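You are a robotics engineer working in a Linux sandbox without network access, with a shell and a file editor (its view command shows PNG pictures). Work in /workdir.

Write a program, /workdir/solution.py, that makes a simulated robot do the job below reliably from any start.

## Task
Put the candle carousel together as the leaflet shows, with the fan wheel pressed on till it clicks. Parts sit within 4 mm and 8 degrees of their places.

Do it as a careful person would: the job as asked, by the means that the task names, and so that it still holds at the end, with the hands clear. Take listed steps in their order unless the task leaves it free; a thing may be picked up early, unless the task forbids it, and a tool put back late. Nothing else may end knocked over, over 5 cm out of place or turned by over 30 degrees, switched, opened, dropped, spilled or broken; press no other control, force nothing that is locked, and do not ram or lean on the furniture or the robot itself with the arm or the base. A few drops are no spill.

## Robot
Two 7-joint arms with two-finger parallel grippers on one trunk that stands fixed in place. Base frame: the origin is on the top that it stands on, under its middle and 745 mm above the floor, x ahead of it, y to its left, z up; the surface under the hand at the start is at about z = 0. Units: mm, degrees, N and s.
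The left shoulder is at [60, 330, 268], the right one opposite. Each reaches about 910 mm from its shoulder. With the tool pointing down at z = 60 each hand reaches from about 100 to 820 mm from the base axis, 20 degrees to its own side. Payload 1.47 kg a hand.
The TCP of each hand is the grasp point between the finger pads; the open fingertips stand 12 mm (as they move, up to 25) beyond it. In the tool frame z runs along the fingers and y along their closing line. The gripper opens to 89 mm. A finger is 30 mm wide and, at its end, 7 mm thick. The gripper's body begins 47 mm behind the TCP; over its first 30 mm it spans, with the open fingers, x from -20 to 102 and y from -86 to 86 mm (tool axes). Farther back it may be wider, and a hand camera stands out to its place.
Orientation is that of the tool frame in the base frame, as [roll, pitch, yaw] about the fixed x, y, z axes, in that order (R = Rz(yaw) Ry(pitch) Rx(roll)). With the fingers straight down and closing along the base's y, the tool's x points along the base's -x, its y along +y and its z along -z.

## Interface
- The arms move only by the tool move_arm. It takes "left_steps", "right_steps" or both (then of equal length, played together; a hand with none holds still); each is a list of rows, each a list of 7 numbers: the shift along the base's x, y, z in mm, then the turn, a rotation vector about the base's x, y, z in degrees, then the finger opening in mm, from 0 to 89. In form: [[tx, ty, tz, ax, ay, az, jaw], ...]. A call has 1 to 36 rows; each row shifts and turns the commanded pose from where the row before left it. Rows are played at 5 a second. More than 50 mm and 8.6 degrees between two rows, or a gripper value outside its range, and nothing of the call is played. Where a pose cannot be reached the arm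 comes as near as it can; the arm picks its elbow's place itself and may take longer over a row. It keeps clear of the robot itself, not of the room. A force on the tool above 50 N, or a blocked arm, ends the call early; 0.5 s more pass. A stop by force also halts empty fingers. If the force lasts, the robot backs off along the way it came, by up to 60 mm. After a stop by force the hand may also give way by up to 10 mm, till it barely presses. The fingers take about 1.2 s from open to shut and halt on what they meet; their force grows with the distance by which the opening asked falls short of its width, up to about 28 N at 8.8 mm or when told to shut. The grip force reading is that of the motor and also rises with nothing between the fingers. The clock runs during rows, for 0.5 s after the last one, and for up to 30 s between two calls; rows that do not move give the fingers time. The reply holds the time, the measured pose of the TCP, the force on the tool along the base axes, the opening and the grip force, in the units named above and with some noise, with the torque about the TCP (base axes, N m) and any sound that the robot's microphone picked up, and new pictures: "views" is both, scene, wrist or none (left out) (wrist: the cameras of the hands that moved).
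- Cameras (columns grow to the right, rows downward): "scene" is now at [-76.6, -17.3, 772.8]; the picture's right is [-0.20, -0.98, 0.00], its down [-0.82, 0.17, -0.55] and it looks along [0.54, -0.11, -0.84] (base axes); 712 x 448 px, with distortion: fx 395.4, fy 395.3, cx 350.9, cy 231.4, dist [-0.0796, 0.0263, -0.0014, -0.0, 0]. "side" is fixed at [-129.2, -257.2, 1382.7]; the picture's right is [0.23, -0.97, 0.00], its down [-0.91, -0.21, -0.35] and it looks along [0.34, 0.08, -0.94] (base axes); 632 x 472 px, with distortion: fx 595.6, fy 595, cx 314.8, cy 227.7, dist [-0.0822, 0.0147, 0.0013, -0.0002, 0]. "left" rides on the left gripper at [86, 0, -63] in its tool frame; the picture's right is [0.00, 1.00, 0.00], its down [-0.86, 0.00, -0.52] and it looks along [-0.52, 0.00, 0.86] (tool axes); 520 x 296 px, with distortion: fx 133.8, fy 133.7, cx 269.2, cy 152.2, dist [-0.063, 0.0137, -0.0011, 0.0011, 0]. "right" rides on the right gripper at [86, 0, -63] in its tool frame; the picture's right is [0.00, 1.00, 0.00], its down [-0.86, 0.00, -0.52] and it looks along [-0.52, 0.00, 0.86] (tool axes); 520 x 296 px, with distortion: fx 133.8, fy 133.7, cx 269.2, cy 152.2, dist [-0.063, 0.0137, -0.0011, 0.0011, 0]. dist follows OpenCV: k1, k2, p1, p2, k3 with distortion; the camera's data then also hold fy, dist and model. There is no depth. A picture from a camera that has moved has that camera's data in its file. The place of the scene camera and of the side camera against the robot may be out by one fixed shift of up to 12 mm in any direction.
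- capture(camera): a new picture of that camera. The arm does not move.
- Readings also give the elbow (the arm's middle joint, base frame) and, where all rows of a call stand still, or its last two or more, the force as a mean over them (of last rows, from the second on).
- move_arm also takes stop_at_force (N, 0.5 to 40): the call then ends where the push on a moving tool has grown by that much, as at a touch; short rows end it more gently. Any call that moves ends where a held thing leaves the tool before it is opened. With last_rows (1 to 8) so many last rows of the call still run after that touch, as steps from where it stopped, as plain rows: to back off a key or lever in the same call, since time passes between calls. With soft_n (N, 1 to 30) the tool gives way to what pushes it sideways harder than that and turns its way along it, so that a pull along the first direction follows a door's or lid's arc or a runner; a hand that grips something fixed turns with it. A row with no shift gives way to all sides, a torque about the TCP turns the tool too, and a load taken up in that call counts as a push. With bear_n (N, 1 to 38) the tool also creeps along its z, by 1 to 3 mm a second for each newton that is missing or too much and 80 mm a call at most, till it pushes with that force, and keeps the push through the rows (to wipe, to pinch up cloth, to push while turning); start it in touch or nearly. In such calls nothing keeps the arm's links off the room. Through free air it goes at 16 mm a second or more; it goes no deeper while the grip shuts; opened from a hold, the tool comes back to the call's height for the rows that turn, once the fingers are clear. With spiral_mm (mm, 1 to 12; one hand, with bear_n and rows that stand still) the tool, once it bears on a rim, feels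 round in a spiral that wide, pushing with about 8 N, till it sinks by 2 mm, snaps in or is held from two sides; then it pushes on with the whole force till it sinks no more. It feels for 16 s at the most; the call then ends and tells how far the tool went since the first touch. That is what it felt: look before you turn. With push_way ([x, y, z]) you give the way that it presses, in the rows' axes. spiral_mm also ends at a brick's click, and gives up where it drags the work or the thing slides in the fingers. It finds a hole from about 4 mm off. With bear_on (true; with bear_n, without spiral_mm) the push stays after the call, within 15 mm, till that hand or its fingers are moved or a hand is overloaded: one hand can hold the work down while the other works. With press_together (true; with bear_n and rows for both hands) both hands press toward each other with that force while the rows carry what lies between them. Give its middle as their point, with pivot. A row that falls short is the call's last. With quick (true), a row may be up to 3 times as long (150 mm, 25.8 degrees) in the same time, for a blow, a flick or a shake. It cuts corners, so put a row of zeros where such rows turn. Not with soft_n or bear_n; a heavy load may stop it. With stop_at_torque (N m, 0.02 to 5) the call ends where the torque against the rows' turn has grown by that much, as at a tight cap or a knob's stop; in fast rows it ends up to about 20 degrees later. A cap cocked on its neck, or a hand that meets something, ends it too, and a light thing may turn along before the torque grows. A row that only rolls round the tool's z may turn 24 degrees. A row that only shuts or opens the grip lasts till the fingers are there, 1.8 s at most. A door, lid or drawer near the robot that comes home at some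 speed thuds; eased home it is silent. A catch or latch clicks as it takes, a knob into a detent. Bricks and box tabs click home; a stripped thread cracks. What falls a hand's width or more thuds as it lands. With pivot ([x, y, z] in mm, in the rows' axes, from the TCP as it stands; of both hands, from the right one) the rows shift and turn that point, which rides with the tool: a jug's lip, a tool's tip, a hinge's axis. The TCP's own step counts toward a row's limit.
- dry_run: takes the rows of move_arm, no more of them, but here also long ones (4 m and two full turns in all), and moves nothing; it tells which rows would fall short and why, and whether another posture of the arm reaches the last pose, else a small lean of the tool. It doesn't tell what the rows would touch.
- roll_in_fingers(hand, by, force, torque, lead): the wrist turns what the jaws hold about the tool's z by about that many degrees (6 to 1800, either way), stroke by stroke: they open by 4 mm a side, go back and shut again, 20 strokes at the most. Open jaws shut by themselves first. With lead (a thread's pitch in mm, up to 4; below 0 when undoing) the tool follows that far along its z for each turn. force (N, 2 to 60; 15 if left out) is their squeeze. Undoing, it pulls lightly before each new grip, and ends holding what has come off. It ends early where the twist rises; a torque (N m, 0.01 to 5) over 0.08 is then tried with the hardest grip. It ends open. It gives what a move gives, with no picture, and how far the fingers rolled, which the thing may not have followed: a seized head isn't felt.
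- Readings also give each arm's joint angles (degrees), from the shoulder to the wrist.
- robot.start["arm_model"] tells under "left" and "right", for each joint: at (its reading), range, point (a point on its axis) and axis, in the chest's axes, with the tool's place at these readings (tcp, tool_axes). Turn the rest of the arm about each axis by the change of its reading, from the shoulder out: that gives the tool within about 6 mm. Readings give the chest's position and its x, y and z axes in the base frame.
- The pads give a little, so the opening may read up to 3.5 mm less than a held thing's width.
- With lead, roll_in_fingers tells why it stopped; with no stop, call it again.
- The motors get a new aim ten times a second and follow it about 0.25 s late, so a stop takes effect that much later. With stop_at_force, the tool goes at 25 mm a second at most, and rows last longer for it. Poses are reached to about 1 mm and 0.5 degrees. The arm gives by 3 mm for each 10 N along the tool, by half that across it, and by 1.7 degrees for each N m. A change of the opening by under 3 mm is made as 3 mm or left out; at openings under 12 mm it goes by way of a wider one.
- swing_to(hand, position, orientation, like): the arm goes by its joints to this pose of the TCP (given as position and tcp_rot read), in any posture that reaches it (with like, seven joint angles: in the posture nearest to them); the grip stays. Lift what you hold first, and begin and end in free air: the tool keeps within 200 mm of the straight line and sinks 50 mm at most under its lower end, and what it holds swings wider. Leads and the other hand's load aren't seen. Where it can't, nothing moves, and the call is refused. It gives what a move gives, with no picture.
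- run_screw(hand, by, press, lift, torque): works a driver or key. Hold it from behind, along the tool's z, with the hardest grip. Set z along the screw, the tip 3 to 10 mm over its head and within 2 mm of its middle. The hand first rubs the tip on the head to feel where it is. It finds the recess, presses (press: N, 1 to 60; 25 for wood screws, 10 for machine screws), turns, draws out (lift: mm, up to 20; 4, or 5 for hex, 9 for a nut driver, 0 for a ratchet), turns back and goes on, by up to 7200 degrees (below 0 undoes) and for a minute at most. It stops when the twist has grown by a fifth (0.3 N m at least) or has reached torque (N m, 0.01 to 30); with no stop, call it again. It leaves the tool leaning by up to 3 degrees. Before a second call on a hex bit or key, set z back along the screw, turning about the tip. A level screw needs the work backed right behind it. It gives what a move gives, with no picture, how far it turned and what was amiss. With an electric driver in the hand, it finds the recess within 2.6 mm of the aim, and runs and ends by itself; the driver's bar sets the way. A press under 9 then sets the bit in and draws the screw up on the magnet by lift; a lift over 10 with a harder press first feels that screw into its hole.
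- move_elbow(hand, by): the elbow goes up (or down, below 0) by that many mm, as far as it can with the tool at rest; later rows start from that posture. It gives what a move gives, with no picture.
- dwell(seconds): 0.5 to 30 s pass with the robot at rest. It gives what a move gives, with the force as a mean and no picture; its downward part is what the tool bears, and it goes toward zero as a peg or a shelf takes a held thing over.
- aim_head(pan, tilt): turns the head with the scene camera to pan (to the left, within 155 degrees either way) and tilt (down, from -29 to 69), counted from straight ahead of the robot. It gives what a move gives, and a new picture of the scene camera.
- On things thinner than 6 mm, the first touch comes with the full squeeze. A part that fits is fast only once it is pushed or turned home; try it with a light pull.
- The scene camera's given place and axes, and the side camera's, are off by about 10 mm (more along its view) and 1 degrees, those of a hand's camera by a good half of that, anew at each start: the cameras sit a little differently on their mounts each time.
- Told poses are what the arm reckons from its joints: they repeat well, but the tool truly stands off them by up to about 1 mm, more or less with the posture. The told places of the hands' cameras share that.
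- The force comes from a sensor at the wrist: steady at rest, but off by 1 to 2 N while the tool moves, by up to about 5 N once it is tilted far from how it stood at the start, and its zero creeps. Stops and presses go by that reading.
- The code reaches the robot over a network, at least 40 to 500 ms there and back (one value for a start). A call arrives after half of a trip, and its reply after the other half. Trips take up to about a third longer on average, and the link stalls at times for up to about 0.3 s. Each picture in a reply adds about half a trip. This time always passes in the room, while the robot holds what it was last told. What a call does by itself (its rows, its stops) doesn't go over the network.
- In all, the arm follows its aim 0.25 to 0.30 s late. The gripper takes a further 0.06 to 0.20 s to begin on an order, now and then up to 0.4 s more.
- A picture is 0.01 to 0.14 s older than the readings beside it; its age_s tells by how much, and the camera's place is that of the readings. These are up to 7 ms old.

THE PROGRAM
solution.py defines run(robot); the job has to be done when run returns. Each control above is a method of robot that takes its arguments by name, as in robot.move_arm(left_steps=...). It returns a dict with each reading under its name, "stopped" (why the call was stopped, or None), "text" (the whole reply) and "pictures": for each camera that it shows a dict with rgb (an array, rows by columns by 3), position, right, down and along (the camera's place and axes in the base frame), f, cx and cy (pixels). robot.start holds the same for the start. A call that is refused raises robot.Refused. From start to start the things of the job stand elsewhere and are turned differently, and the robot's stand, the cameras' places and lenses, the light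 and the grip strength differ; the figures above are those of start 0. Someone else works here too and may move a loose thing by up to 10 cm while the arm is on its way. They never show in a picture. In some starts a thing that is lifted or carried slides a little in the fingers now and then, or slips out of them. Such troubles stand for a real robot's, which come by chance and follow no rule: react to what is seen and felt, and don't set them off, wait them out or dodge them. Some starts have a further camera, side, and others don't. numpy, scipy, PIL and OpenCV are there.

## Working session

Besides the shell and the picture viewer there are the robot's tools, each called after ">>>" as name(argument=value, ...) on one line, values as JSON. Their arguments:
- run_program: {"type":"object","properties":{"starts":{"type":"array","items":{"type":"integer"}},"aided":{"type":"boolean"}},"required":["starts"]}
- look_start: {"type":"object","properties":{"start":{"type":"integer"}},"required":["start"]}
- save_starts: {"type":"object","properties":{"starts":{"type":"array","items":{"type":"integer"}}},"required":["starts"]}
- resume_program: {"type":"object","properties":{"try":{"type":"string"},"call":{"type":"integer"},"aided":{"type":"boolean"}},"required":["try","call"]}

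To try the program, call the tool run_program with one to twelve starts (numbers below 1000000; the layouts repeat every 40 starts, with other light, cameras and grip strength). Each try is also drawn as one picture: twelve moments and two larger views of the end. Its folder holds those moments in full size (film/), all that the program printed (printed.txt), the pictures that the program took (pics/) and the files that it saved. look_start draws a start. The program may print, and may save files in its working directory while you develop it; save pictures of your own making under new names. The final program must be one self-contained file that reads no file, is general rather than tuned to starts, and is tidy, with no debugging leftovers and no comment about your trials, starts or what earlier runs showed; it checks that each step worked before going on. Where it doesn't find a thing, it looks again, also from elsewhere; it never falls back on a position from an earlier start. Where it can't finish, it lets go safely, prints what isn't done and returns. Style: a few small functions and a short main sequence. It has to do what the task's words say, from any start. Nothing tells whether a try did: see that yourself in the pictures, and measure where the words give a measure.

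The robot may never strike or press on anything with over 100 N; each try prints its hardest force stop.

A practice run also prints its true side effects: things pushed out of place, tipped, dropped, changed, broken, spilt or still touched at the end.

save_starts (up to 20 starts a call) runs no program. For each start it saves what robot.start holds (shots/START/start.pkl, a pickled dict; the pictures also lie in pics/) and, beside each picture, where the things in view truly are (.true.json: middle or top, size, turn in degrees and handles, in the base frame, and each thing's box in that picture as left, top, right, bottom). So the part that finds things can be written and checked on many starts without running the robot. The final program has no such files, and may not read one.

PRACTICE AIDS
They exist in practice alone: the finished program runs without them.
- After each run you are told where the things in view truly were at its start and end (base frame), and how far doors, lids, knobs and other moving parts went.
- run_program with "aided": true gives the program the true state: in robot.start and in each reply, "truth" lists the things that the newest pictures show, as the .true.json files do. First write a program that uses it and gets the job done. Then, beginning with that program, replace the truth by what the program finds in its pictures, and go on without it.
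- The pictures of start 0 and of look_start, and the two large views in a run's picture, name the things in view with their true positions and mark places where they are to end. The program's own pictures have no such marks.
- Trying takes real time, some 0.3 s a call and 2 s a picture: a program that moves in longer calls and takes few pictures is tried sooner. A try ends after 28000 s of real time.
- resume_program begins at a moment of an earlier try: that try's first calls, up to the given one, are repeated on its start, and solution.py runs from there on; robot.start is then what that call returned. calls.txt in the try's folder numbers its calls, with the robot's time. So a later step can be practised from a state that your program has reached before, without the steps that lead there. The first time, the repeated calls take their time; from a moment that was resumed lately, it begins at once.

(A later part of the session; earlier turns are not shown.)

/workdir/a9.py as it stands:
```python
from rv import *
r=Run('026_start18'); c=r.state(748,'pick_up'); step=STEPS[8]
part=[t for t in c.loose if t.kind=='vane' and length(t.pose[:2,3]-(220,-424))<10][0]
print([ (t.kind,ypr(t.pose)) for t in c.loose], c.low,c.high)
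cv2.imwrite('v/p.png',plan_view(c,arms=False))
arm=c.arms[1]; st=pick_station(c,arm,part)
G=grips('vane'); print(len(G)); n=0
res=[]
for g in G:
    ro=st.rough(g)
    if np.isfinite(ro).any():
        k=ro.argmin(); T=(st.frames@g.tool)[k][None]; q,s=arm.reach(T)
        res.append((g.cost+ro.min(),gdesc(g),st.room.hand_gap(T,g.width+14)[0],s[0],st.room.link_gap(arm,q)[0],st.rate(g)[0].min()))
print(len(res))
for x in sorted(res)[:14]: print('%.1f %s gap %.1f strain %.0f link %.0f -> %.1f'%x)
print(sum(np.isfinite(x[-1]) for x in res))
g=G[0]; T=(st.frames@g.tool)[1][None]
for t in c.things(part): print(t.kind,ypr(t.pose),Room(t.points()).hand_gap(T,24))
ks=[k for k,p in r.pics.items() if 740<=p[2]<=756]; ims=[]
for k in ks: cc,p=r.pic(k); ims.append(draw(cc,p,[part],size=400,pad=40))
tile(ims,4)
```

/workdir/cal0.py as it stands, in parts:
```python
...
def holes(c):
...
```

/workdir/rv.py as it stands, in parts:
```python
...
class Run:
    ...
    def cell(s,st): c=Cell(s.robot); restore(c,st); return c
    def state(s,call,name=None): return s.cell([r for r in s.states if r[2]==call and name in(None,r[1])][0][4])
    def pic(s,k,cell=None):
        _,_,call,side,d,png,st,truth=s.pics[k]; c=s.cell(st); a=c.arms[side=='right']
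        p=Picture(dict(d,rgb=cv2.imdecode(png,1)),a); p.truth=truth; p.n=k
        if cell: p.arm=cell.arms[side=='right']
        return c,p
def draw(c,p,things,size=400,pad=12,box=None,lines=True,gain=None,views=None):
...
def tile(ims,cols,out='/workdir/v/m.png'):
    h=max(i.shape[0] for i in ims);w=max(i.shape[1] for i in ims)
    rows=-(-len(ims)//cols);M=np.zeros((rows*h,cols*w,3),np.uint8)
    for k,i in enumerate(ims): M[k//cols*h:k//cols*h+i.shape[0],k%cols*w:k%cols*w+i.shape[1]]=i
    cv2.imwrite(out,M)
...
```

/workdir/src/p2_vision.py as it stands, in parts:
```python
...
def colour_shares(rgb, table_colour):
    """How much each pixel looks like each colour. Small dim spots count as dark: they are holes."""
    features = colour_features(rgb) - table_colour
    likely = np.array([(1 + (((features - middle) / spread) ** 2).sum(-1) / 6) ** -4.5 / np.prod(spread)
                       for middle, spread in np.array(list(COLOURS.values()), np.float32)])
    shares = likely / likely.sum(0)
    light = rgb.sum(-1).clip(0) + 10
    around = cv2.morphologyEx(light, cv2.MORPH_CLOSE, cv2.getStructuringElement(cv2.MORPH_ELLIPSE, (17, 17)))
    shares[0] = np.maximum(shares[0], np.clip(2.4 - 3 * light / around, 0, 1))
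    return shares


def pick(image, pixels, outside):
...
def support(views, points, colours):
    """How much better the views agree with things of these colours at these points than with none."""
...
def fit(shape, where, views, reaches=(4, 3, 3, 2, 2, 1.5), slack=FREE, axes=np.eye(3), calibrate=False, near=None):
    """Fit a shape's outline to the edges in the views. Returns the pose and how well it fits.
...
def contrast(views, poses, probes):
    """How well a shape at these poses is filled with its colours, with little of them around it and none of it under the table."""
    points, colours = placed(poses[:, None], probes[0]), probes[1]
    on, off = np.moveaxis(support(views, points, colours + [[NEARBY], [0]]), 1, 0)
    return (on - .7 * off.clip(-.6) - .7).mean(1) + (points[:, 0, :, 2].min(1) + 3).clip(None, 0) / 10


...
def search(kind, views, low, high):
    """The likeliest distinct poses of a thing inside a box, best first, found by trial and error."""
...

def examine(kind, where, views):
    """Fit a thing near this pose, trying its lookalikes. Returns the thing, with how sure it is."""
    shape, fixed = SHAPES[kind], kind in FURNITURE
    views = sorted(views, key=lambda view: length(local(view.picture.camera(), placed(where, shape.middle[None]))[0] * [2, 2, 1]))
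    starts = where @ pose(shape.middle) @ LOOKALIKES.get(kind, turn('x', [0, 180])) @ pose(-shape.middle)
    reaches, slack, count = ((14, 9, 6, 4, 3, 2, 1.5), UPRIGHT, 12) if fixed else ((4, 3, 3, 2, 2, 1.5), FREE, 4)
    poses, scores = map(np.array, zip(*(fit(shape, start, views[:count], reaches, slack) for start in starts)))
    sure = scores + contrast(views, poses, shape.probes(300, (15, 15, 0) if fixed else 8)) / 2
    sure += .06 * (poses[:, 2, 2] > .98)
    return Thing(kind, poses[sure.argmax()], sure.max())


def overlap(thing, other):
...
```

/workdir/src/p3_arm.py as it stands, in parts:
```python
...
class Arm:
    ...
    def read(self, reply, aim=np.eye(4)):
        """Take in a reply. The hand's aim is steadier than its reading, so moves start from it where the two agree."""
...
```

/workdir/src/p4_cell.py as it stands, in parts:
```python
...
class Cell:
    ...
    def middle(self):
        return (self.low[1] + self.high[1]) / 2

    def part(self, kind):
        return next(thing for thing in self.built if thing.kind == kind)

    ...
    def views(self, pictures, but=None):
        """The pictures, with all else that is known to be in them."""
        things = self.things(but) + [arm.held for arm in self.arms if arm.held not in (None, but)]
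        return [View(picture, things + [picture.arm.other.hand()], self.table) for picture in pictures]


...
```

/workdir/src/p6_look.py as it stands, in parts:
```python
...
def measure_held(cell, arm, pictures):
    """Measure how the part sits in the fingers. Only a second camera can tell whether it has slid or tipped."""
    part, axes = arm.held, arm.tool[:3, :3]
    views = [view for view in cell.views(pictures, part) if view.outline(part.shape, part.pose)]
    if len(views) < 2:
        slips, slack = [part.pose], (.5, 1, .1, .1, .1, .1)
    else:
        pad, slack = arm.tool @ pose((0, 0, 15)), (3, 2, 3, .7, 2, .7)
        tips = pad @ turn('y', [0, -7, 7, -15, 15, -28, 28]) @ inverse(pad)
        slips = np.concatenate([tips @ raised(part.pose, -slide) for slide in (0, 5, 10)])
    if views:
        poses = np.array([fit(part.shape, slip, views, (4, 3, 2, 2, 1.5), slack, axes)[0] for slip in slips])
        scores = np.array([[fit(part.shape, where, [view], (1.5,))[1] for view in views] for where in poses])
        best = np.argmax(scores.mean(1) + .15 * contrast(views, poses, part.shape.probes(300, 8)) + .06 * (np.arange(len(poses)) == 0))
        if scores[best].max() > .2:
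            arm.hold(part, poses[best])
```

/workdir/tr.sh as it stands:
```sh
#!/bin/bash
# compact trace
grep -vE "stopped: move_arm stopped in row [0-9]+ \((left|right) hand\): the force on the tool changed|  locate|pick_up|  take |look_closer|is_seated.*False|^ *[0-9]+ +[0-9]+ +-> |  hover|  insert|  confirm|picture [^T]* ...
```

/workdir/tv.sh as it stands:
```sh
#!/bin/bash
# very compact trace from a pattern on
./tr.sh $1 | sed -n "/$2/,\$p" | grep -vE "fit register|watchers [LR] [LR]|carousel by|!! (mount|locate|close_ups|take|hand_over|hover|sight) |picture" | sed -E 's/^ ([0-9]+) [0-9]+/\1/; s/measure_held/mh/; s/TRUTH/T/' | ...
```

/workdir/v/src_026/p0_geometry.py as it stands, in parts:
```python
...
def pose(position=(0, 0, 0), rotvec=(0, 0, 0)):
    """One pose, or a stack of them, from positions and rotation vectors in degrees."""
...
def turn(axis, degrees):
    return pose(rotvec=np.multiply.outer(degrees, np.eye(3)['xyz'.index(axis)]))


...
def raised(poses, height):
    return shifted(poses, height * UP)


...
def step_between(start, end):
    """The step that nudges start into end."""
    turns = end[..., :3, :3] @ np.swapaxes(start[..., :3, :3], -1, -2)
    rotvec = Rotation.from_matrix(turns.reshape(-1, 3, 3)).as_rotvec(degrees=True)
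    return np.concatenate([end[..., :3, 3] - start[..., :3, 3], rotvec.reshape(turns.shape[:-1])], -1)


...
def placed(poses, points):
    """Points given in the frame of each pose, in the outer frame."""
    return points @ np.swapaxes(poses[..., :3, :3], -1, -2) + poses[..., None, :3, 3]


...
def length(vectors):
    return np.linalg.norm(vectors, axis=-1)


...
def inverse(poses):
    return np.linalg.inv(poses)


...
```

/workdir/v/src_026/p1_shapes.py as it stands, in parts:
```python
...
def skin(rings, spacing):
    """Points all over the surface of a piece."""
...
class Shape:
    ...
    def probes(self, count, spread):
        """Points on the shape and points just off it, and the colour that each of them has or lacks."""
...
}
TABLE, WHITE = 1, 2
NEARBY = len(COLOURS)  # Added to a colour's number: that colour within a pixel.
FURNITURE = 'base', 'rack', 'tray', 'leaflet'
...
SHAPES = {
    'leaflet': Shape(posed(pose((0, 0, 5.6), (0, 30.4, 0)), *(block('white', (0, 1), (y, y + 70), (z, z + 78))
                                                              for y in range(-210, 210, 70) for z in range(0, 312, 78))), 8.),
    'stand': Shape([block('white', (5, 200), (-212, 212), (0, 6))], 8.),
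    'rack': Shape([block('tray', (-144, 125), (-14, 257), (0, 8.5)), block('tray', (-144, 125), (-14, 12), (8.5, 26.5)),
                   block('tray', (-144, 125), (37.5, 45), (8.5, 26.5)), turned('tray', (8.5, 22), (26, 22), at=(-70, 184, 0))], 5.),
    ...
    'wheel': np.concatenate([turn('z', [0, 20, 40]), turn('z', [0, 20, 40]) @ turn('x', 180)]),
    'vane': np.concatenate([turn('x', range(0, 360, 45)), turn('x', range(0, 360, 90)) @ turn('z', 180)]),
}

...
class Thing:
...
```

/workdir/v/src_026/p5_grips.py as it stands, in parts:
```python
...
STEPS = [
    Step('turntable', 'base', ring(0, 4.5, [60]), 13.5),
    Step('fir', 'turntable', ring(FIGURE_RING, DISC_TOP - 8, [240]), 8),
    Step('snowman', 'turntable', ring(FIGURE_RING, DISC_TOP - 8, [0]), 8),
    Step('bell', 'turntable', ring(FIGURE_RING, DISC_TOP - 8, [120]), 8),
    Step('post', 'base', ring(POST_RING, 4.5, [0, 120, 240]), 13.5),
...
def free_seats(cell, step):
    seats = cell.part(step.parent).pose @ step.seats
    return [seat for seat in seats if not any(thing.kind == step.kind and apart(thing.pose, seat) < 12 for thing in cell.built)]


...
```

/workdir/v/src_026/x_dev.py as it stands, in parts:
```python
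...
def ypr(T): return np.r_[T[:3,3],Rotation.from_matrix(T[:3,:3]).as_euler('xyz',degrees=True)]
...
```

View /workdir/v/m.png

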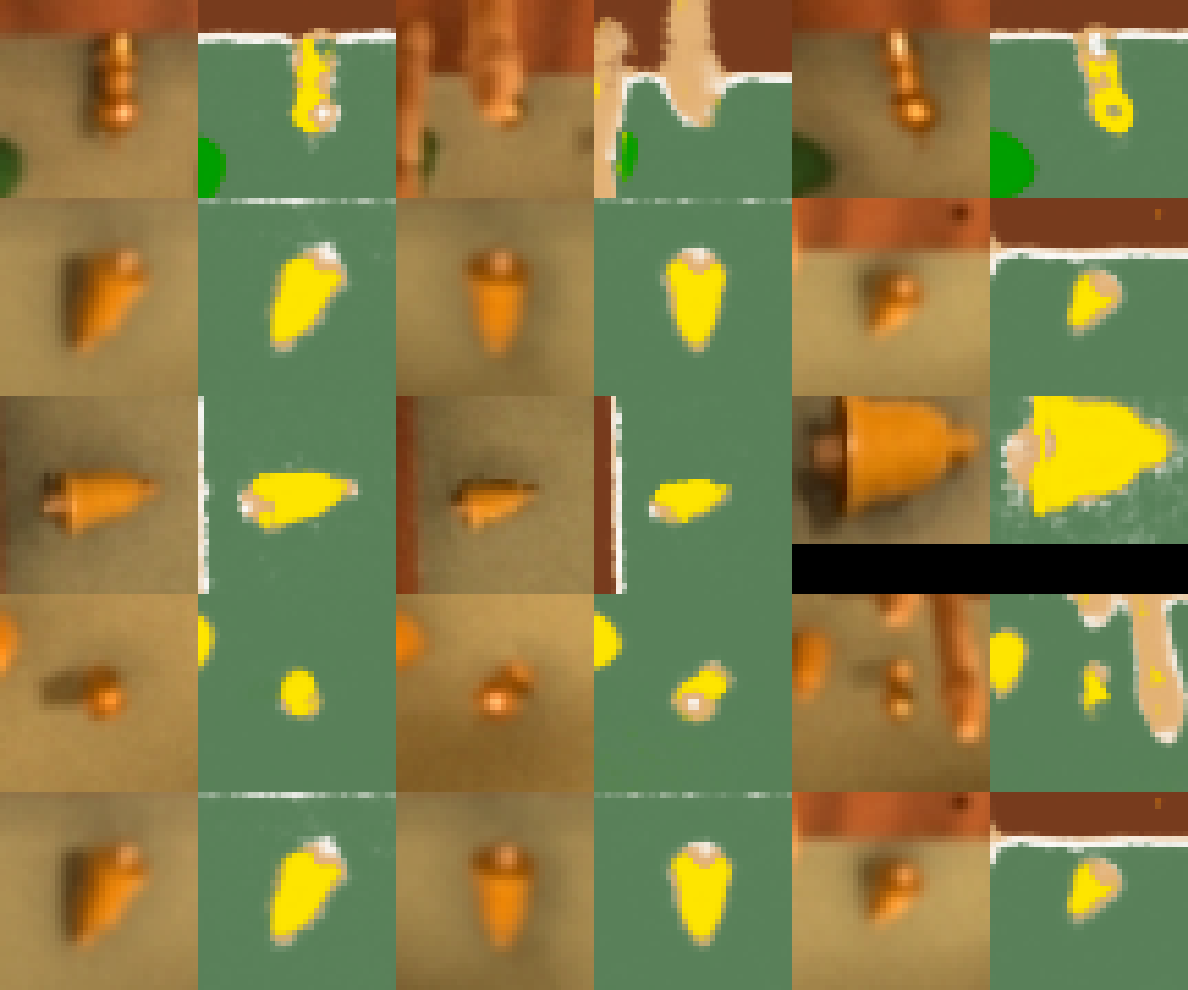

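```bash
cd /workdir && export OMP_NUM_THREADS=1 && python - <<'E'
s=open('src/p2_vision.py').read()
s=s.replace('''    shares[0] = np.maximum(shares[0], np.clip(2.4 - 3 * light / around, 0, 1))
''','''    shares[0] = np.maximum(shares[0], np.clip(2.4 - 3 * light / around, 0, 1))
    glints = np.minimum(cv2.blur(shares[GOLD], (5, 5)) * 2, shares[WHITE] + shares[WOOD])
    shares[GOLD] = np.maximum(shares[GOLD], glints * (cv2.blur(shares[WOOD], (15, 15)) < .3))
''')
open('src/p2_vision.py','w').write(s)
s=open('src/p1_shapes.py').read()
s=s.replace("TABLE, WHITE = 1, 2\n","TABLE, WHITE, WOOD, GOLD = 1, 2, 3, 7\n")
open('src/p1_shapes.py','w').write(s)
E
time python t_fin.py
```

```text
21_start2 | fin old   6 s0.40 new   3 s 0.60  52 s 0.29 [417. 365.  25.] t15 | bel old   1 s0.65 new   2 s 0.63  56 s 0.27
21_start3 | fin old   1 s0.85 new   1 s 0.90 200 s 0.23 [502.  33.  24.] t2 | bel old   2 s0.71 new   2 s 0.70 308 s 0.15
25_start11 | fin old   1 s0.89 new   2 s 0.91 427 s 0.34 [153. -24.  23.] t1 | bel old   1 s0.76 new   2 s 0.78 364 s 0.04
25_start4 | fin old   1 s0.79 new   2 s 0.82 358 s 0.38 [585. 215.  23.] t2 | bel old   1 s0.69 new   2 s 0.73 174 s 0.52
25_start6 | fin old   3 s0.72 new   5 s 0.76 159 s 0.19 [494.  51.  23.] t6 | bel old   1 s0.70 new   2 s 0.69 442 s 0.07
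25_start7 | fin old   1 s0.81 new   3 s 0.81 329 s 0.25 [167.  74.  24.] t4 | bel old   2 s0.51 new   2 s 0.65 482 s-0.03
25_start8 | fin old   1 s0.71 new   3 s 0.94 130 s 0.37 [460. 304.  23.] t7 | bel old   1 s0.77 new   3 s 0.73 483 s-0.02
26_start10 | fin old  -1 s0.97 new  -1 s 0.97  -1 s 0.33 [262.  64.  24.] t3 | bel old   1 s0.73 new   1 s 0.74 481 s 0.46
26_start12 | fin old   1 s0.67 new   2 s 0.70 463 s 0.35 [231. 289.  24.] t6 | bel old   5 s0.52 new   2 s 0.67 276 s 0.55
26_start13 | fin old   2 s0.83 new   3 s 0.88 227 s 0.33 [250. 140.  26.] t3 | bel old   2 s0.73 new   2 s 0.76 336 s 0.54
26_start14 | fin old  -1 s0.54 new  -1 s 0.60  -1 s 0.17 [380. 329.   9.] t95 | bel old   1 s0.71 new   1 s 0.69 313 s 0.35
26_start15 | fin old  -1 s0.53 new  -1 s 0.72  -1 s 0.18 [373. 337.  25.] t3 | bel old   1 s0.54 new   2 s 0.63 186 s 0.15
26_start16 | fin old   1 s0.81 new   1 s 0.87  94 s 0.25 [560. 213.  25.] t4 | bel old   2 s0.68 new   2 s 0.68 483 s 0.45
26_start17 | fin old  -1 s0.25 new  -1 s 0.40  -1 s 0.21 [425. 330.   8.] t123 | bel old   2 s0.72 new   2 s 0.69 228 s 0.24
26_start18 | fin old  -1 s0.57 new  -1 s 0.53  -1 s 0.36 [579. 268.  20.] t19 | bel old    --     new  15 s 0.12 231 s 0.06
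26_start5 | fin old   1 s0.88 new   1 s 0.92 344 s 0.30 [278. 292.  24.] t2 | bel old   2 s0.67 new   2 s 0.73 323 s 0.55
26_start9 | fin old   1 s0.80 new   1 s 0.82 477 s 0.17 [273. 337.  24.] t6 | bel old   1 s0.75 new   1 s 0.68 265 s 0.44
real	0m28.444s
user	0m51.960s
sys	0m0.951s
```

```bash
cd /workdir && export OMP_NUM_THREADS=1 && cat > a14.py <<'E'
from rv import *
import glob
FLIP=pose((0,0,16))@turn('x',180)@pose((0,0,-16))
sh=SHAPES['vane']; PEG=sh.skin[sh.skin[:,2]<5]
def job(name):
    r=Run(name); out=[]
    for s in r.states:
        if s[1]!='pick_up' or s[4]['loose'][-1][0]!='vane': continue
        call=s[2]; c=r.cell(s[4]); part=c.loose[-1]; ks=[k for k,p in r.pics.items() if p[2]<=call][-2:]
        P=[r.pic(k,c)[1] for k in ks]; V=c.views(P,part); pr=sh.probes(300,8); row=[]
        for w in (part.pose,part.pose@FLIP):
            w2,sc=fit(part.shape,w,V); row.append((sc+contrast(V,w2[None],pr)[0]/2,support(V,placed(w2,PEG),WOOD).mean(),support(V,placed(w2,PEG),WOOD+NEARBY).mean()))
        a,b=row
        out.append((a[0]-b[0],'%s %4d roll %4.0f z%3.0f sure %.2f/%.2f peg %5.2f/%5.2f near %5.2f/%5.2f'%(name,call,ypr(part.pose)[3],part.middle()[2],a[0],b[0],a[1],b[1],a[2],b[2]),a[1]-b[1]))
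    return out
if __name__=='__main__':
    from multiprocessing import Pool
    R=sum(Pool(2).map(job,sorted(d.split('/')[1] for d in glob.glob('runs/02[56]_start*'))),[])
    print(len(R))
    for d,o,p in sorted(R,key=lambda x:x[0]+.1*x[2])[:34]: print(o)
E
time python a14.py
```

```text
199
026_start10 1091 roll  104 z 11 sure 0.85/0.92 peg -1.35/ 0.89 near -0.98/ 1.03
026_start5  655 roll  103 z 11 sure 0.74/0.80 peg -1.40/ 0.32 near -0.86/ 0.89
025_start4  549 roll   -1 z 13 sure 0.80/0.86 peg -0.89/ 0.70 near -0.20/ 1.02
026_start18  700 roll  155 z 26 sure 0.72/0.70 peg -1.59/ 0.31 near -1.38/ 0.90
026_start10 1247 roll   88 z 20 sure 0.72/0.79 peg -0.83/ 0.07 near -0.83/ 0.63
026_start18  886 roll  144 z 13 sure 0.65/0.68 peg -0.30/ 0.81 near -0.04/ 0.97
025_start8  670 roll   -0 z 30 sure 0.79/0.79 peg -0.26/ 0.60 near  0.46/ 0.84
026_start14  755 roll -178 z 25 sure 0.77/0.79 peg -0.96/-0.49 near -0.65/ 0.19
026_start18  805 roll  148 z 12 sure 0.67/0.67 peg  0.21/ 0.86 near  0.49/ 1.02
026_start10 1022 roll  148 z185 sure 0.68/0.72 peg -0.49/-0.26 near -0.06/ 0.16
026_start10  563 roll   -0 z 30 sure 0.87/0.86 peg  0.00/ 0.60 near  0.00/ 0.97
025_start10  824 roll  -77 z 18 sure 0.75/0.76 peg -0.03/ 0.00 near  0.23/ 0.00
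026_start14 1269 roll   68 z 95 sure 0.47/0.48 peg -0.82/-0.82 near -0.60/-0.38
026_start14 1006 roll  -96 z 73 sure 0.44/0.42 peg -1.50/-1.21 near -1.40/-1.21
025_start10  815 roll  -77 z 18 sure 0.81/0.79 peg -0.27/-0.11 near  0.32/-0.11
026_start14 1186 roll  -94 z 74 sure 0.48/0.46 peg -1.40/-1.21 near -1.03/-1.21
025_start10  806 roll  -76 z 18 sure 0.74/0.74 peg -0.07/-0.05 near  0.02/-0.05
025_start10  715 roll  -76 z 18 sure 0.81/0.79 peg -0.14/ 0.00 near  0.15/ 0.00
026_start18  846 roll  148 z 13 sure 0.59/0.57 peg  0.55/ 0.68 near  0.83/ 0.89
025_start10  840 roll  -77 z 18 sure 0.79/0.78 peg  0.06/ 0.00 near  0.31/ 0.00
025_start10  783 roll  -77 z 18 sure 0.77/0.76 peg -0.04/-0.06 near  0.02/-0.06
025_start10  832 roll  -77 z 18 sure 0.80/0.78 peg  0.05/ 0.00 near  0.27/ 0.00
025_start10  854 roll  -78 z 19 sure 0.79/0.77 peg -0.07/-0.12 near  0.09/-0.12
026_start9  653 roll   -0 z 30 sure 0.85/0.82 peg  0.00/ 0.10 near  0.00/ 0.25
025_start11  655 roll    0 z 30 sure 0.82/0.78 peg  0.09/ 0.14 near  0.10/ 0.48
026_start10  993 roll  -80 z 20 sure 0.79/0.76 peg -0.06/-0.12 near  0.27/-0.11
026_start10 1355 roll  -90 z 19 sure 0.61/0.63 peg -0.28/-0.84 near  0.44/-0.83
026_start13  565 roll   -0 z 31 sure 0.90/0.85 peg -0.04/ 0.06 near  0.00/ 0.35
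025_start4 1051 roll  -37 z  7 sure 0.54/0.53 peg -0.04/-0.25 near  0.33/ 0.38
025_start10  828 roll  -77 z 18 sure 0.82/0.80 peg  0.15/ 0.00 near  0.54/ 0.00
026_start15  690 roll   -0 z 31 sure 0.70/0.67 peg  0.00/-0.09 near  0.00/ 0.60
025_start10  798 roll  -77 z 18 sure 0.77/0.76 peg  0.11/-0.22 near  0.63/-0.18
025_start10  858 roll  -78 z 18 sure 0.77/0.72 peg -0.01/ 0.00 near  0.13/ 0.00
026_start14 1172 roll   85 z 74 sure 0.43/0.43 peg -1.21/-1.71 near -1.21/-1.71
real	0m21.994s
user	0m37.427s
sys	0m0.870s
```

```bash
cd /workdir && export OMP_NUM_THREADS=1 && python - <<'E'
s=open('src/p1_shapes.py').read()
s=s.replace("""    'vane': np.concatenate([turn('x', range(0, 360, 45)), turn('x', range(0, 360, 90)) @ turn('z', 180)]),
""","""    'vane': pose((0, 0, 3)) @ np.r_[turn('x', range(0, 360, 45)), turn('x', range(0, 360, 90)) @ turn('z', 180)] @ pose((0, 0, -3)),
""")
open('src/p1_shapes.py','w').write(s)
s=open('src/p2_vision.py').read()
s=s.replace('''    sure += .06 * (poses[:, 2, 2] > .98)
''','''    sure += .06 * (poses[:, 2, 2] > .98)
    if kind == 'vane':  # Only its peg tells which way up it is.
        sure += .12 * support(views, placed(poses, shape.skin[shape.skin[:, 2] < 5]), WOOD).mean(1).clip(None, 0)
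''')
s=s.replace('''    glints = np.minimum(cv2.blur(shares[GOLD], (5, 5)) * 2, shares[WHITE] + shares[WOOD])
    shares[GOLD] = np.maximum(shares[GOLD], glints * (cv2.blur(shares[WOOD], (15, 15)) < .3))
''','''    glints = np.minimum(2 * cv2.blur(shares[GOLD], (5, 5)), shares[WHITE] + shares[WOOD])
    shares[GOLD] = np.maximum(shares[GOLD], glints * (cv2.blur(shares[WOOD], (15, 15)) < .3))
''').replace('''    """How much each pixel looks like each colour. Small dim spots count as dark: they are holes."""''','''    """How much each pixel looks like each colour. Small dim spots are holes, and pale spots amid gold are glints."""''')
open('src/p2_vision.py','w').write(s)
E
cat > a15.py <<'E'
from rv import *
import glob
def job(name):
    r=Run(name); out=[]
    for s in r.states:
        if s[1]!='pick_up' or s[4]['loose'][-1][0]!='vane': continue
        call=s[2]; c=r.cell(s[4]); part=c.loose[-1]; ks=[k for k,p in r.pics.items() if p[2]<=call][-2:]
        P=[r.pic(k,c)[1] for k in ks]; V=c.views(P,part); t=examine('vane',part.pose,V)
        d=step_between(part.pose,t.pose)
        out.append((length(d[3:]),name,call,'%s %4d roll %4.0f -> %4.0f z%3.0f sure %.2f -> %.2f'%(name,call,ypr(part.pose)[3],ypr(t.pose)[3],t.middle()[2],part.sure,t.sure)))
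    return out
if __name__=='__main__':
    from multiprocessing import Pool
    print(SHAPES['vane'].middle)
    R=sum(Pool(2).map(job,sorted(d.split('/')[1] for d in glob.glob('runs/02[56]_start*'))),[])
    for d,n,c,o in R:
        if d>12: print(o)
E
time python a15.py
```

```text
[48.   0.  13.1]
025_start10  715 roll  -76 ->  104 z 19 sure 0.79 -> 0.79
025_start10  815 roll  -77 ->  103 z 19 sure 0.79 -> 0.78
025_start10  824 roll  -77 ->  103 z 19 sure 0.79 -> 0.76
025_start4  549 roll   -1 ->  179 z 19 sure 0.88 -> 0.86
026_start10 1022 roll  148 ->  -33 z180 sure 0.74 -> 0.69
026_start10 1091 roll  104 ->  -77 z 10 sure 0.82 -> 0.92
026_start10 1247 roll   88 ->  -92 z 20 sure 0.72 -> 0.79
026_start14  755 roll -178 ->    2 z 20 sure 0.81 -> 0.73
026_start14 1006 roll  -96 ->   84 z 72 sure 0.44 -> 0.27
026_start14 1172 roll   85 ->   94 z 76 sure 0.37 -> 0.30
026_start14 1186 roll  -94 ->   86 z 73 sure 0.50 -> 0.32
026_start14 1269 roll   68 -> -112 z 97 sure 0.52 -> 0.38
026_start18  700 roll  155 ->  -26 z 21 sure 0.75 -> 0.70
026_start18  805 roll  148 ->  -33 z  7 sure 0.67 -> 0.67
026_start18  886 roll  144 ->  -37 z  8 sure 0.65 -> 0.68
026_start5  655 roll  103 ->  -77 z  9 sure 0.71 -> 0.80
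real	0m37.925s
user	1m5.285s
sys	0m0.928s
```

```bash
cd /workdir && export OMP_NUM_THREADS=1 && python - <<'E'
s=open('src/p2_vision.py').read()
s=s.replace('''    sure += .06 * (poses[:, 2, 2] > .98)
    if kind == 'vane':  # Only its peg tells which way up it is.
        sure += .12 * support(views, placed(poses, shape.skin[shape.skin[:, 2] < 5]), WOOD).mean(1).clip(None, 0)
''','''    sure += .06 * (poses[:, 2, 2] > .98) - peg_doubt(kind, views, poses)
''')
s=s.replace('''def examine(kind, where, views):''','''def peg_doubt(kind, views, poses):
    """Only its peg tells which way up a vane is: how clearly the views lack it at these poses."""
    if kind != 'vane':
        return 0
    peg = SHAPES[kind].skin[SHAPES[kind].skin[:, 2] < 5]
    return -.12 * support(views, placed(poses, peg), WOOD).mean(1).clip(None, 0)


def examine(kind, where, views):''')
open('src/p2_vision.py','w').write(s)
s=open('src/p6_look.py').read()
s=s.replace('''        slips = np.concatenate([tips @ raised(part.pose, -slide) for slide in (0, 5, 10)])
''','''        slips = [tip @ raised(part.pose, -slide) for slide in (0, 5, 10) for tip in tips]
        slips += [part.pose @ pose((0, 0, 32), (180, 0, 0))] * (part.kind == 'vane')
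''')
s=s.replace('''        best = np.argmax(scores.mean(1) + .15 * contrast(views, poses, part.shape.probes(300, 8)) + .06 * (np.arange(len(poses)) == 0))
''','''        merits = scores.mean(1) + .15 * contrast(views, poses, part.shape.probes(300, 8)) - peg_doubt(part.kind, views, poses)
        best = np.argmax(merits + .06 * (np.arange(len(poses)) == 0))
''')
open('src/p6_look.py','w').write(s)
E
cat > a16.py <<'E'
# sure of seated parts vs empty seats, from the confirm pictures
from rv import *
import glob,re
def job(name):
    r=Run(name); out=[]; L=open(f'runs/{name}/trace.txt').read().split('\n')
    for i,l in enumerate(L):
        m=re.match(r' *(\d+) +\d+ +confirm ((?:[LR] )+)(\w+)',l)
        if not m or len(m[2])<4: continue
        ks=[int(x.split('picture')[1].split()[0]) for x in L[i+1:i+6] if 'picture' in x][:2]; kind=m[3]
        nxt=[s for s in r.states if s[2]>int(m[1]) and len(s[4]['built'])>len(r.pics[ks[0]][6]['built'])]
        if not nxt or nxt[0][4]['built'][-1][0]!=kind: continue
        c=r.cell(nxt[0][4]); part=c.built.pop(); P=[r.pic(k,c)[1] for k in ks]; V=c.views(P)
        t=examine(kind,part.pose,V); out.append((kind,1,t.sure,length(t.middle()-part.middle()),name))
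        c.built.append(part); V=c.views(P)
        step=next((s for s in STEPS if free_seats(c,s)),None)
        if step:
            seat=Thing(step.kind,free_seats(c,step)[0]); t=examine(step.kind,seat.pose,V); out.append((step.kind,0,t.sure,length(t.middle()-seat.middle()),name))
    return out
if __name__=='__main__':
    from multiprocessing import Pool
    R=sum(Pool(2).map(job,sorted(d.split('/')[1] for d in glob.glob('runs/02[56]_start*'))),[])
    for st in STEPS:
        pos=sorted(x[2] for x in R if x[0]==st.kind and x[1]); neg=sorted((x[2] for x in R if x[0]==st.kind and not x[1] and x[3]<4),reverse=True)
        print('%-9s pos %d'%(st.kind,len(pos)),' '.join('%.2f'%x for x in pos[:7]),'| neg near %d of %d'%(len(neg),sum(x[0]==st.kind and not x[1] for x in R)),' '.join('%.2f'%x for x in neg[:6]))
E
time python a16.py
```

```text
turntable pos 17 0.48 0.49 0.50 0.51 0.53 0.56 0.56 | neg near 0 of 0 
fir       pos 12 0.36 0.44 0.51 0.53 0.54 0.54 0.57 | neg near 7 of 17 -0.95 -1.01 -1.02 -1.03 -1.03 -1.04
snowman   pos 13 0.22 0.27 0.29 0.29 0.30 0.30 0.33 | neg near 2 of 12 -0.71 -0.74
bell      pos 18 0.58 0.61 0.61 0.62 0.62 0.63 0.63 | neg near 7 of 13 -0.66 -0.76 -0.77 -0.86 -0.94 -0.96
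post      pos 52 -0.52 0.24 0.29 0.30 0.31 0.34 0.34 | neg near 13 of 53 -0.28 -0.28 -0.30 -0.40 -0.42 -0.46
crown     pos 17 0.51 0.53 0.53 0.55 0.55 0.55 0.56 | neg near 14 of 17 -0.78 -0.80 -0.80 -0.80 -0.85 -0.88
candle    pos 51 0.48 0.48 0.51 0.54 0.55 0.55 0.56 | neg near 50 of 50 -0.29 -0.31 -0.35 -0.38 -0.38 -0.39
wheel     pos 17 0.69 0.71 0.74 0.76 0.77 0.78 0.78 | neg near 18 of 18 -0.40 -0.50 -0.64 -0.82 -0.82 -0.88
vane      pos 95 -0.79 -0.48 0.39 0.42 0.46 0.46 0.48 | neg near 52 of 100 -0.40 -0.49 -0.55 -0.55 -0.58 -0.58
finial    pos 0  | neg near 7 of 12 -0.78 -0.92 -0.92 -0.93 -0.94 -0.94
real	0m56.517s
user	1m42.720s
sys	0m1.406s
```

```bash
cd /workdir && python - <<'E'
import glob,re,numpy as np,collections
D=collections.defaultdict(list); R=collections.defaultdict(list)
for f in sorted(glob.glob('runs/02[56]_start*/trace.txt')):
    kind=None
    for l in open(f):
        m=re.search(r'carousel by (\w+) \[(.*)\]',l)
        if m: v=np.array(m[2].split(),float); D[m[1]].append((abs(v[2]),np.hypot(*v[:2]),f.split('/')[1],l.split()[0]))
        m=re.search(r' mount (\w+)',l)
        if m and '!!' not in l: kind=m[1]
        m=re.search(r'fit register \[(.*)\] (\S+)',l)
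        if m and not re.search('026_start1[045]',f): R[kind].append(float(m[2]))
for k,v in D.items(): print(k,len(v),'spin',[(a,n[1:],c) for a,b,n,c in sorted(v,reverse=True)[:9]],'\n   shift',[(round(b,1),n[1:],c) for a,b,n,c in sorted(v,key=lambda x:-x[1])[:6]])
for k,v in R.items():
    print(k,len(v),np.round(np.percentile(v,[0,2,10,50]),2))
E
```

```text
base 284 spin [(np.float64(1.2), '26_start14', '521'), (np.float64(1.1), '26_start12', '509'), (np.float64(1.1), '26_start12', '478'), (np.float64(1.0), '26_start14', '497'), (np.float64(0.8), '25_start4', '295'), (np.float64(0.7), '25_start8', '530'), (np.float64(0.7), '25_start6', '377'), (np.float64(0.7), '25_start7', '461'), (np.float64(0.7), '25_start6', '417')] 
   shift [(np.float64(3.1), '25_start8', '571'), (np.float64(3.0), '25_start8', '602'), (np.float64(2.2), '25_start8', '530'), (np.float64(2.1), '25_start11', '530'), (np.float64(2.0), '26_start13', '442'), (np.float64(1.9), '26_start13', '411')]
turntable 137 spin [(np.float64(9.4), '26_start10', '214'), (np.float64(7.1), '26_start10', '243'), (np.float64(4.2), '25_start9', '501'), (np.float64(3.7), '25_start9', '368'), (np.float64(3.5), '25_start7', '134'), (np.float64(2.9), '25_start4', '220'), (np.float64(2.9), '25_start9', '242'), (np.float64(2.0), '26_start9', '227'), (np.float64(2.0), '25_start8', '285')] 
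   shift [(np.float64(2.7), '25_start8', '280'), (np.float64(2.2), '25_start11', '320'), (np.float64(2.0), '25_start8', '318'), (np.float64(1.9), '26_start5', '225'), (np.float64(1.8), '25_start8', '127'), (np.float64(1.7), '26_start12', '210')]
crown 34 spin [(np.float64(0.7), '26_start13', '473'), (np.float64(0.6), '25_start8', '646'), (np.float64(0.5), '26_start12', '577'), (np.float64(0.5), '25_start9', '955'), (np.float64(0.4), '26_start17', '681'), (np.float64(0.3), '26_start15', '656'), (np.float64(0.3), '25_start4', '502'), (np.float64(0.3), '26_start9', '621'), (np.float64(0.3), '26_start14', '593')] 
   shift [(np.float64(2.2), '26_start18', '512'), (np.float64(1.5), '25_start8', '639'), (np.float64(1.3), '26_start15', '656'), (np.float64(1.3), '26_start12', '577'), (np.float64(1.2), '25_start9', '955'), (np.float64(1.1), '25_start7', '490')]
wheel 255 spin [(np.float64(0.6), '25_start7', '913'), (np.float64(0.6), '25_start4', '942'), (np.float64(0.5), '26_start5', '531'), (np.float64(0.5), '25_start8', '1105'), (np.float64(0.5), '26_start18', '683'), (np.float64(0.5), '25_start8', '651'), (np.float64(0.5), '25_start4', '563'), (np.float64(0.5), '25_start8', '1206'), (np.float64(0.5), '26_start16', '770')] 
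   shift [(np.float64(2.5), '25_start7', '502'), (np.float64(2.2), '26_start18', '561'), (np.float64(1.9), '25_start7', '552'), (np.float64(1.8), '26_start18', '527'), (np.float64(1.8), '26_start5', '531'), (np.float64(1.7), '26_start9', '636')]
turntable 29 [0.35 0.38 0.42 0.55]
fir 73 [0.36 0.37 0.47 0.57]
snowman 26 [0.43 0.43 0.43 0.56]
bell 36 [0.38 0.42 0.5  0.58]
post 86 [0.38 0.39 0.42 0.5 ]
crown 28 [0.37 0.42 0.5  0.62]
candle 89 [0.31 0.32 0.38 0.45]
wheel 28 [0.45 0.46 0.46 0.52]
vane 188 [0.34 0.4  0.46 0.64]
finial 54 [0.35 0.35 0.38 0.52]
```

```bash
cd /workdir && export OMP_NUM_THREADS=1 && cat > a17.py <<'E'
from rv import *
ims=[]
for name,call in (('026_start18',748),('026_start10',593)):
    r=Run(name); c=r.state(call,'pick_up'); part=c.loose[-1]; rack=[t for t in c.fixed if t.kind=='rack'][0]
    print(name,ypr(part.pose),'in rack',ypr(inverse(rack.pose)@part.pose),'rack',ypr(rack.pose),c.low,c.high)
    print('  others',[(t.kind,ypr(inverse(rack.pose)@t.pose).round()) for t in c.loose[:-1] if t.kind=='vane'])
    ks=[k for k,p in r.pics.items() if p[2]<=call][-2:]
    for k in ks: cc,p=r.pic(k); ims.append(draw(cc,p,[part],size=560,pad=30,lines=False))
tile(ims,2)
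E
python a17.py
```

```text
026_start18 [ 220.6 -424.     3.9  -36.9    7.  -119.9] in rack [-165.8   34.5    3.9  -36.9    7.  -114.1] rack [ 382.  -475.     0.    -0.    -0.    -5.8] [-900. -690.   -6.] [ 740.  570. 2000.]
  others []
026_start10 [ 385.4 -435.4   12.4  -77.3   -4.1   -7.2] in rack [-24.6  14.9  12.4 -77.3  -4.1  -7.3] rack [ 410.  -450.2   -0.     0.    -0.     0.1] [-900. -690.   -6.] [ 740.  565. 2000.]
  others [('vane', array([199.,  51.,   4., -74.,  -4., 102.])), ('vane', array([-60.,  -0.,  18., -20.,  -3.,  89.])), ('vane', array([-150.,   26.,    9.,  -78.,   -2.,  142.])), ('vane', array([-103.,  -42.,    8.,  -81.,   -2.,  165.]))]
```

View /workdir/v/m.png

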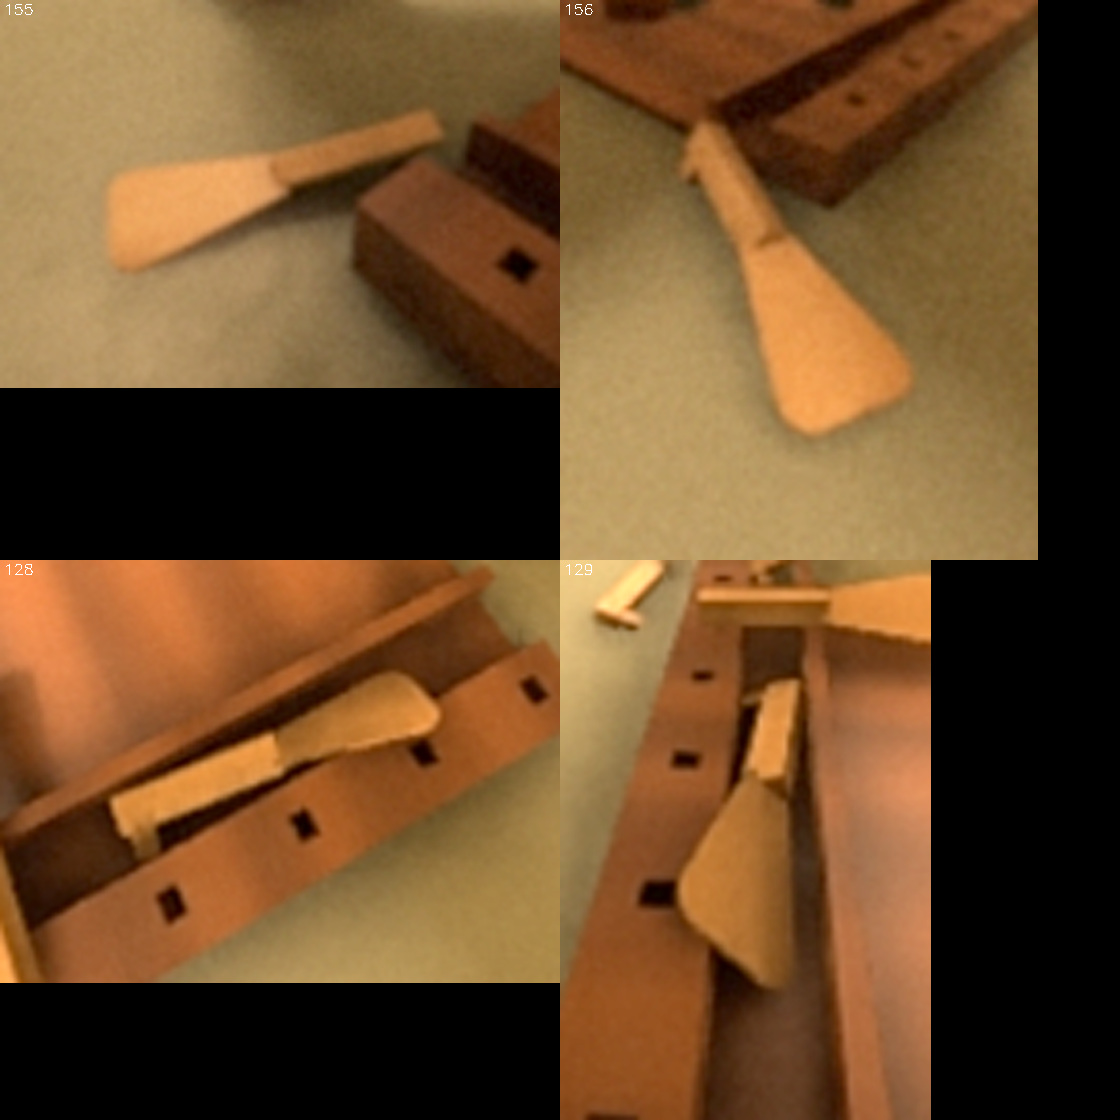

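```bash
cd /workdir && export OMP_NUM_THREADS=1 && python a9.py | cut -c1-170; ./tv.sh 026_start18 "^ *7[0-9][0-9] " | sed -E "s/'clock.*//" | head -60
```

```text
[('vane', array([ 220.6, -424. ,    3.9,  -36.9,    7. , -119.9]))] [-900. -690.   -6.] [ 740.  570. 2000.]
3076
466
1.0 c0.0 w10 tip[22  0 12] z[ 0.  0. -1.] x[-1.  0.  0.] gap 0.0 strain 5 link 35 -> inf
1.1 c0.1 w10 tip[22  0 14] z[ 0.  0. -1.] x[-1.  0.  0.] gap 0.0 strain 5 link 35 -> inf
1.2 c0.2 w10 tip[17  0 12] z[ 0.  0. -1.] x[-1.  0.  0.] gap 0.0 strain 6 link 35 -> inf
1.2 c0.2 w10 tip[27  0 12] z[ 0.  0. -1.] x[-1.  0.  0.] gap 0.0 strain 5 link 35 -> inf
1.2 c0.6 w10 tip[22  0 14] z[ 0.2  0.  -1. ] x[-1.   0.  -0.2] gap 0.0 strain 2 link 35 -> inf
1.4 c0.4 w10 tip[17  0 14] z[ 0.  0. -1.] x[-1.  0.  0.] gap 0.0 strain 5 link 35 -> inf
1.4 c0.4 w10 tip[27  0 14] z[ 0.  0. -1.] x[-1.  0.  0.] gap 0.0 strain 5 link 35 -> inf
1.4 c0.4 w10 tip[23  0 13] z[ 0.2  0.  -1. ] x[-1.   0.  -0.2] gap 0.0 strain 6 link 35 -> inf
1.5 c0.8 w10 tip[17  0 13] z[ 0.2  0.  -1. ] x[-1.   0.  -0.2] gap 0.0 strain 2 link 35 -> inf
1.5 c0.8 w10 tip[27  0 15] z[ 0.2  0.  -1. ] x[-1.   0.  -0.2] gap 0.0 strain 2 link 35 -> inf
1.5 c0.8 w10 tip[17  0 15] z[ 0.  0. -1.] x[-1.  0.  0.] gap 0.0 strain 2 link 35 -> inf
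1.5 c0.6 w10 tip[22  0 15] z[ 0.  0. -1.] x[-1.  0.  0.] gap 0.0 strain 5 link 35 -> inf
1.6 c0.7 w10 tip[18  0 12] z[ 0.2  0.  -1. ] x[-1.   0.  -0.2] gap 0.0 strain 7 link 35 -> inf
1.6 c0.7 w10 tip[28  0 13] z[ 0.2  0.  -1. ] x[-1.   0.  -0.2] gap 0.0 strain 6 link 35 -> inf
0
robot [0. 0. 0. 0. 0. 0.] [35.]
rack [ 382.  -475.     0.    -0.    -0.    -5.8] [0.]
tray [400.1 194.6  -0.   -0.    0.    0.1] [35.]
leaflet [543.1 -61.1  -0.   -0.   -0.    0.2] [35.]
stand [543.1 -61.1  -0.   -0.   -0.    0.2] [35.]
base [286.9 -52.9   0.    0.   -0.    4.9] [35.]
turntable [286.9 -52.9   4.5   0.   -0.   65.3] [35.]
fir [304.5 -77.8  25.    0.    0.  -54.7] [35.]
snowman [299.6 -25.2  25.    0.   -0.   65.3] [35.]
bell [ 256.5  -55.8   25.    -0.     0.  -174.7] [35.]
post [ 259.7 -110.9    4.5   -0.     0.  -115.1] [35.]
post [350.7 -47.5   4.5   0.   -0.    4.9] [35.]
post [250.3  -0.4   4.5  -0.   -0.  124.9] [35.]
crown [286.9 -52.9 128.    0.   -0.    4.9] [35.]
candle [ 334.4 -121.     4.     0.     0.   -55.1] [35.]
candle [ 204.2  -60.     4.    -0.     0.  -175.1] [35.]
candle [322.1  22.2   4.    0.   -0.   64.9] [35.]
wheel [286.9 -52.9 178.    0.   -0.   34.8] [35.]
vane [ 270.5  -64.4  168.    -0.     0.  -145.2] [35.]
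vane [288.6 -72.9 168.    0.    0.  -85.2] [35.]
vane [268.8 -44.4 168.   -0.   -0.  154.8] [35.]
vane [285.2 -33.  168.   -0.   -0.   94.8] [35.]
vane [303.3 -41.5 168.    0.   -0.   34.8] [35.]
700 seen vane[576. -518.5 31.1 155. -7.3 143.9] s0.75
700 plan -> cost 6.4 w10 tip[-10. 0. 22.] z[0. 0. 1.] lean 15 R
704 fit take [1.3 0.5 0. 0. 0. 0.1] 0.57
707 hold R w9.9 [1.3 -1. 0.1 -12. 0. 0.1] 
708 hand_over R vane
717 hold R w9.9 [0.9 0.3 0.6 0. 0.2 0.3] 
mh-> 717 fit take [0.7 1. 0.8 0.4 0.3 0.6] 0.48
720 hold L w9.9 [0.6 0.6 -1.7 0.1 0.6 0.3] 
731 hold L w9.9 [-3.5 0.6 2.8 0.1 1.1 0.1] 
mh-> 1.27 738 seen vane[304.1 -42.7 168. 0. 0. 34.9] s0.51
738 SEATED
738 mount vane
748 seen vane[220.6 -424. 3.9 -36.9 7. -119.9] s0.63
748 !! plan_pick there is no room to grip the vane
748 drag vane[220.6 -424. 3.9 -36.9 7. -119.9] s0.63
748 mount vane
756 seen vane[221.7 -424.5 3.3 -33.7 8. -119.9] s0.61
756 !! plan_pick there is no room to grip the vane
756 drag vane[221.7 -424.5 3.3 -33.7 8. -119.9] s0.61
756 mount vane
765 seen vane[221.7 -424. 3.6 -35. 7.8 -120. ] s0.69
765 !! plan_pick there is no room to grip the vane
765 drag vane[221.7 -424. 3.6 -35. 7.8 -120. ] s0.69
765 mount vane
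773 seen vane[220.8 -424. 3.5 -36.3 7.1 -119.8] s0.64
773 !! plan_pick there is no room to grip the vane
773 drag vane[220.8 -424. 3.5 -36.3 7.1 -119.8] s0.64
773 mount vane
781 seen vane[221.4 -423.8 3.6 -35.3 7.7 -119.8] s0.75
781 !! plan_pick there is no room to grip the vane
781 drag vane[221.4 -423.8 3.6 -35.3 7.7 -119.8] s0.75
781 mount vane
789 seen vane[220.5 -423.9 3.2 -37.1 6.7 -119.8] s0.64
789 !! plan_pick there is no room to grip the vane
789 drag vane[220.5 -423.9 3.2 -37.1 6.7 -119.8] s0.64
789 mount vane
797 seen vane[220.7 -424. 3.5 -36.5 7. -119.9] s0.67
797 !! plan_pick there is no room to grip the vane
797 drag vane[220.7 -424. 3.5 -36.5 7. -119.9] s0.67
797 mount vane
805 seen vane[235.4 -435.8 29.4 147.6 7.5 -120. ] s0.67
805 !! plan_pick there is no room to grip the vane
805 drag vane[235.4 -435.8 29.4 147.6 7.5 -120. ] s0.67
805 mount vane
814 seen vane[221.2 -423.8 3.4 -35.2 7.7 -119.7] s0.76
814 !! plan_pick there is no room to grip the vane
814 drag vane[221.2 -423.8 3.4 -35.2 7.7 -119.7] s0.76
814 mount vane
822 seen vane[220.8 -424.1 3.7 -36.1 7.2 -119.8] s0.66
822 !! plan_pick there is no room to grip the vane
822 drag vane[220.8 -424.1 3.7 -36.1 7.2 -119.8] s0.66
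822 mount vane
830 seen vane[220.6 -424.2 3.9 -36.7 7. -119.8] s0.66
830 !! plan_pick there is no room to grip the vane
830 drag vane[220.6 -424.2 3.9 -36.7 7. -119.8] s0.66
830 mount vane
838 seen vane[221.5 -424.1 3.2 -34.8 7.5 -119.9] s0.65
838 !! plan_pick there is no room to grip the vane
838 drag vane[221.5 -424.1 3.2 -34.8 7.5 -119.9] s0.65
838 mount vane
```

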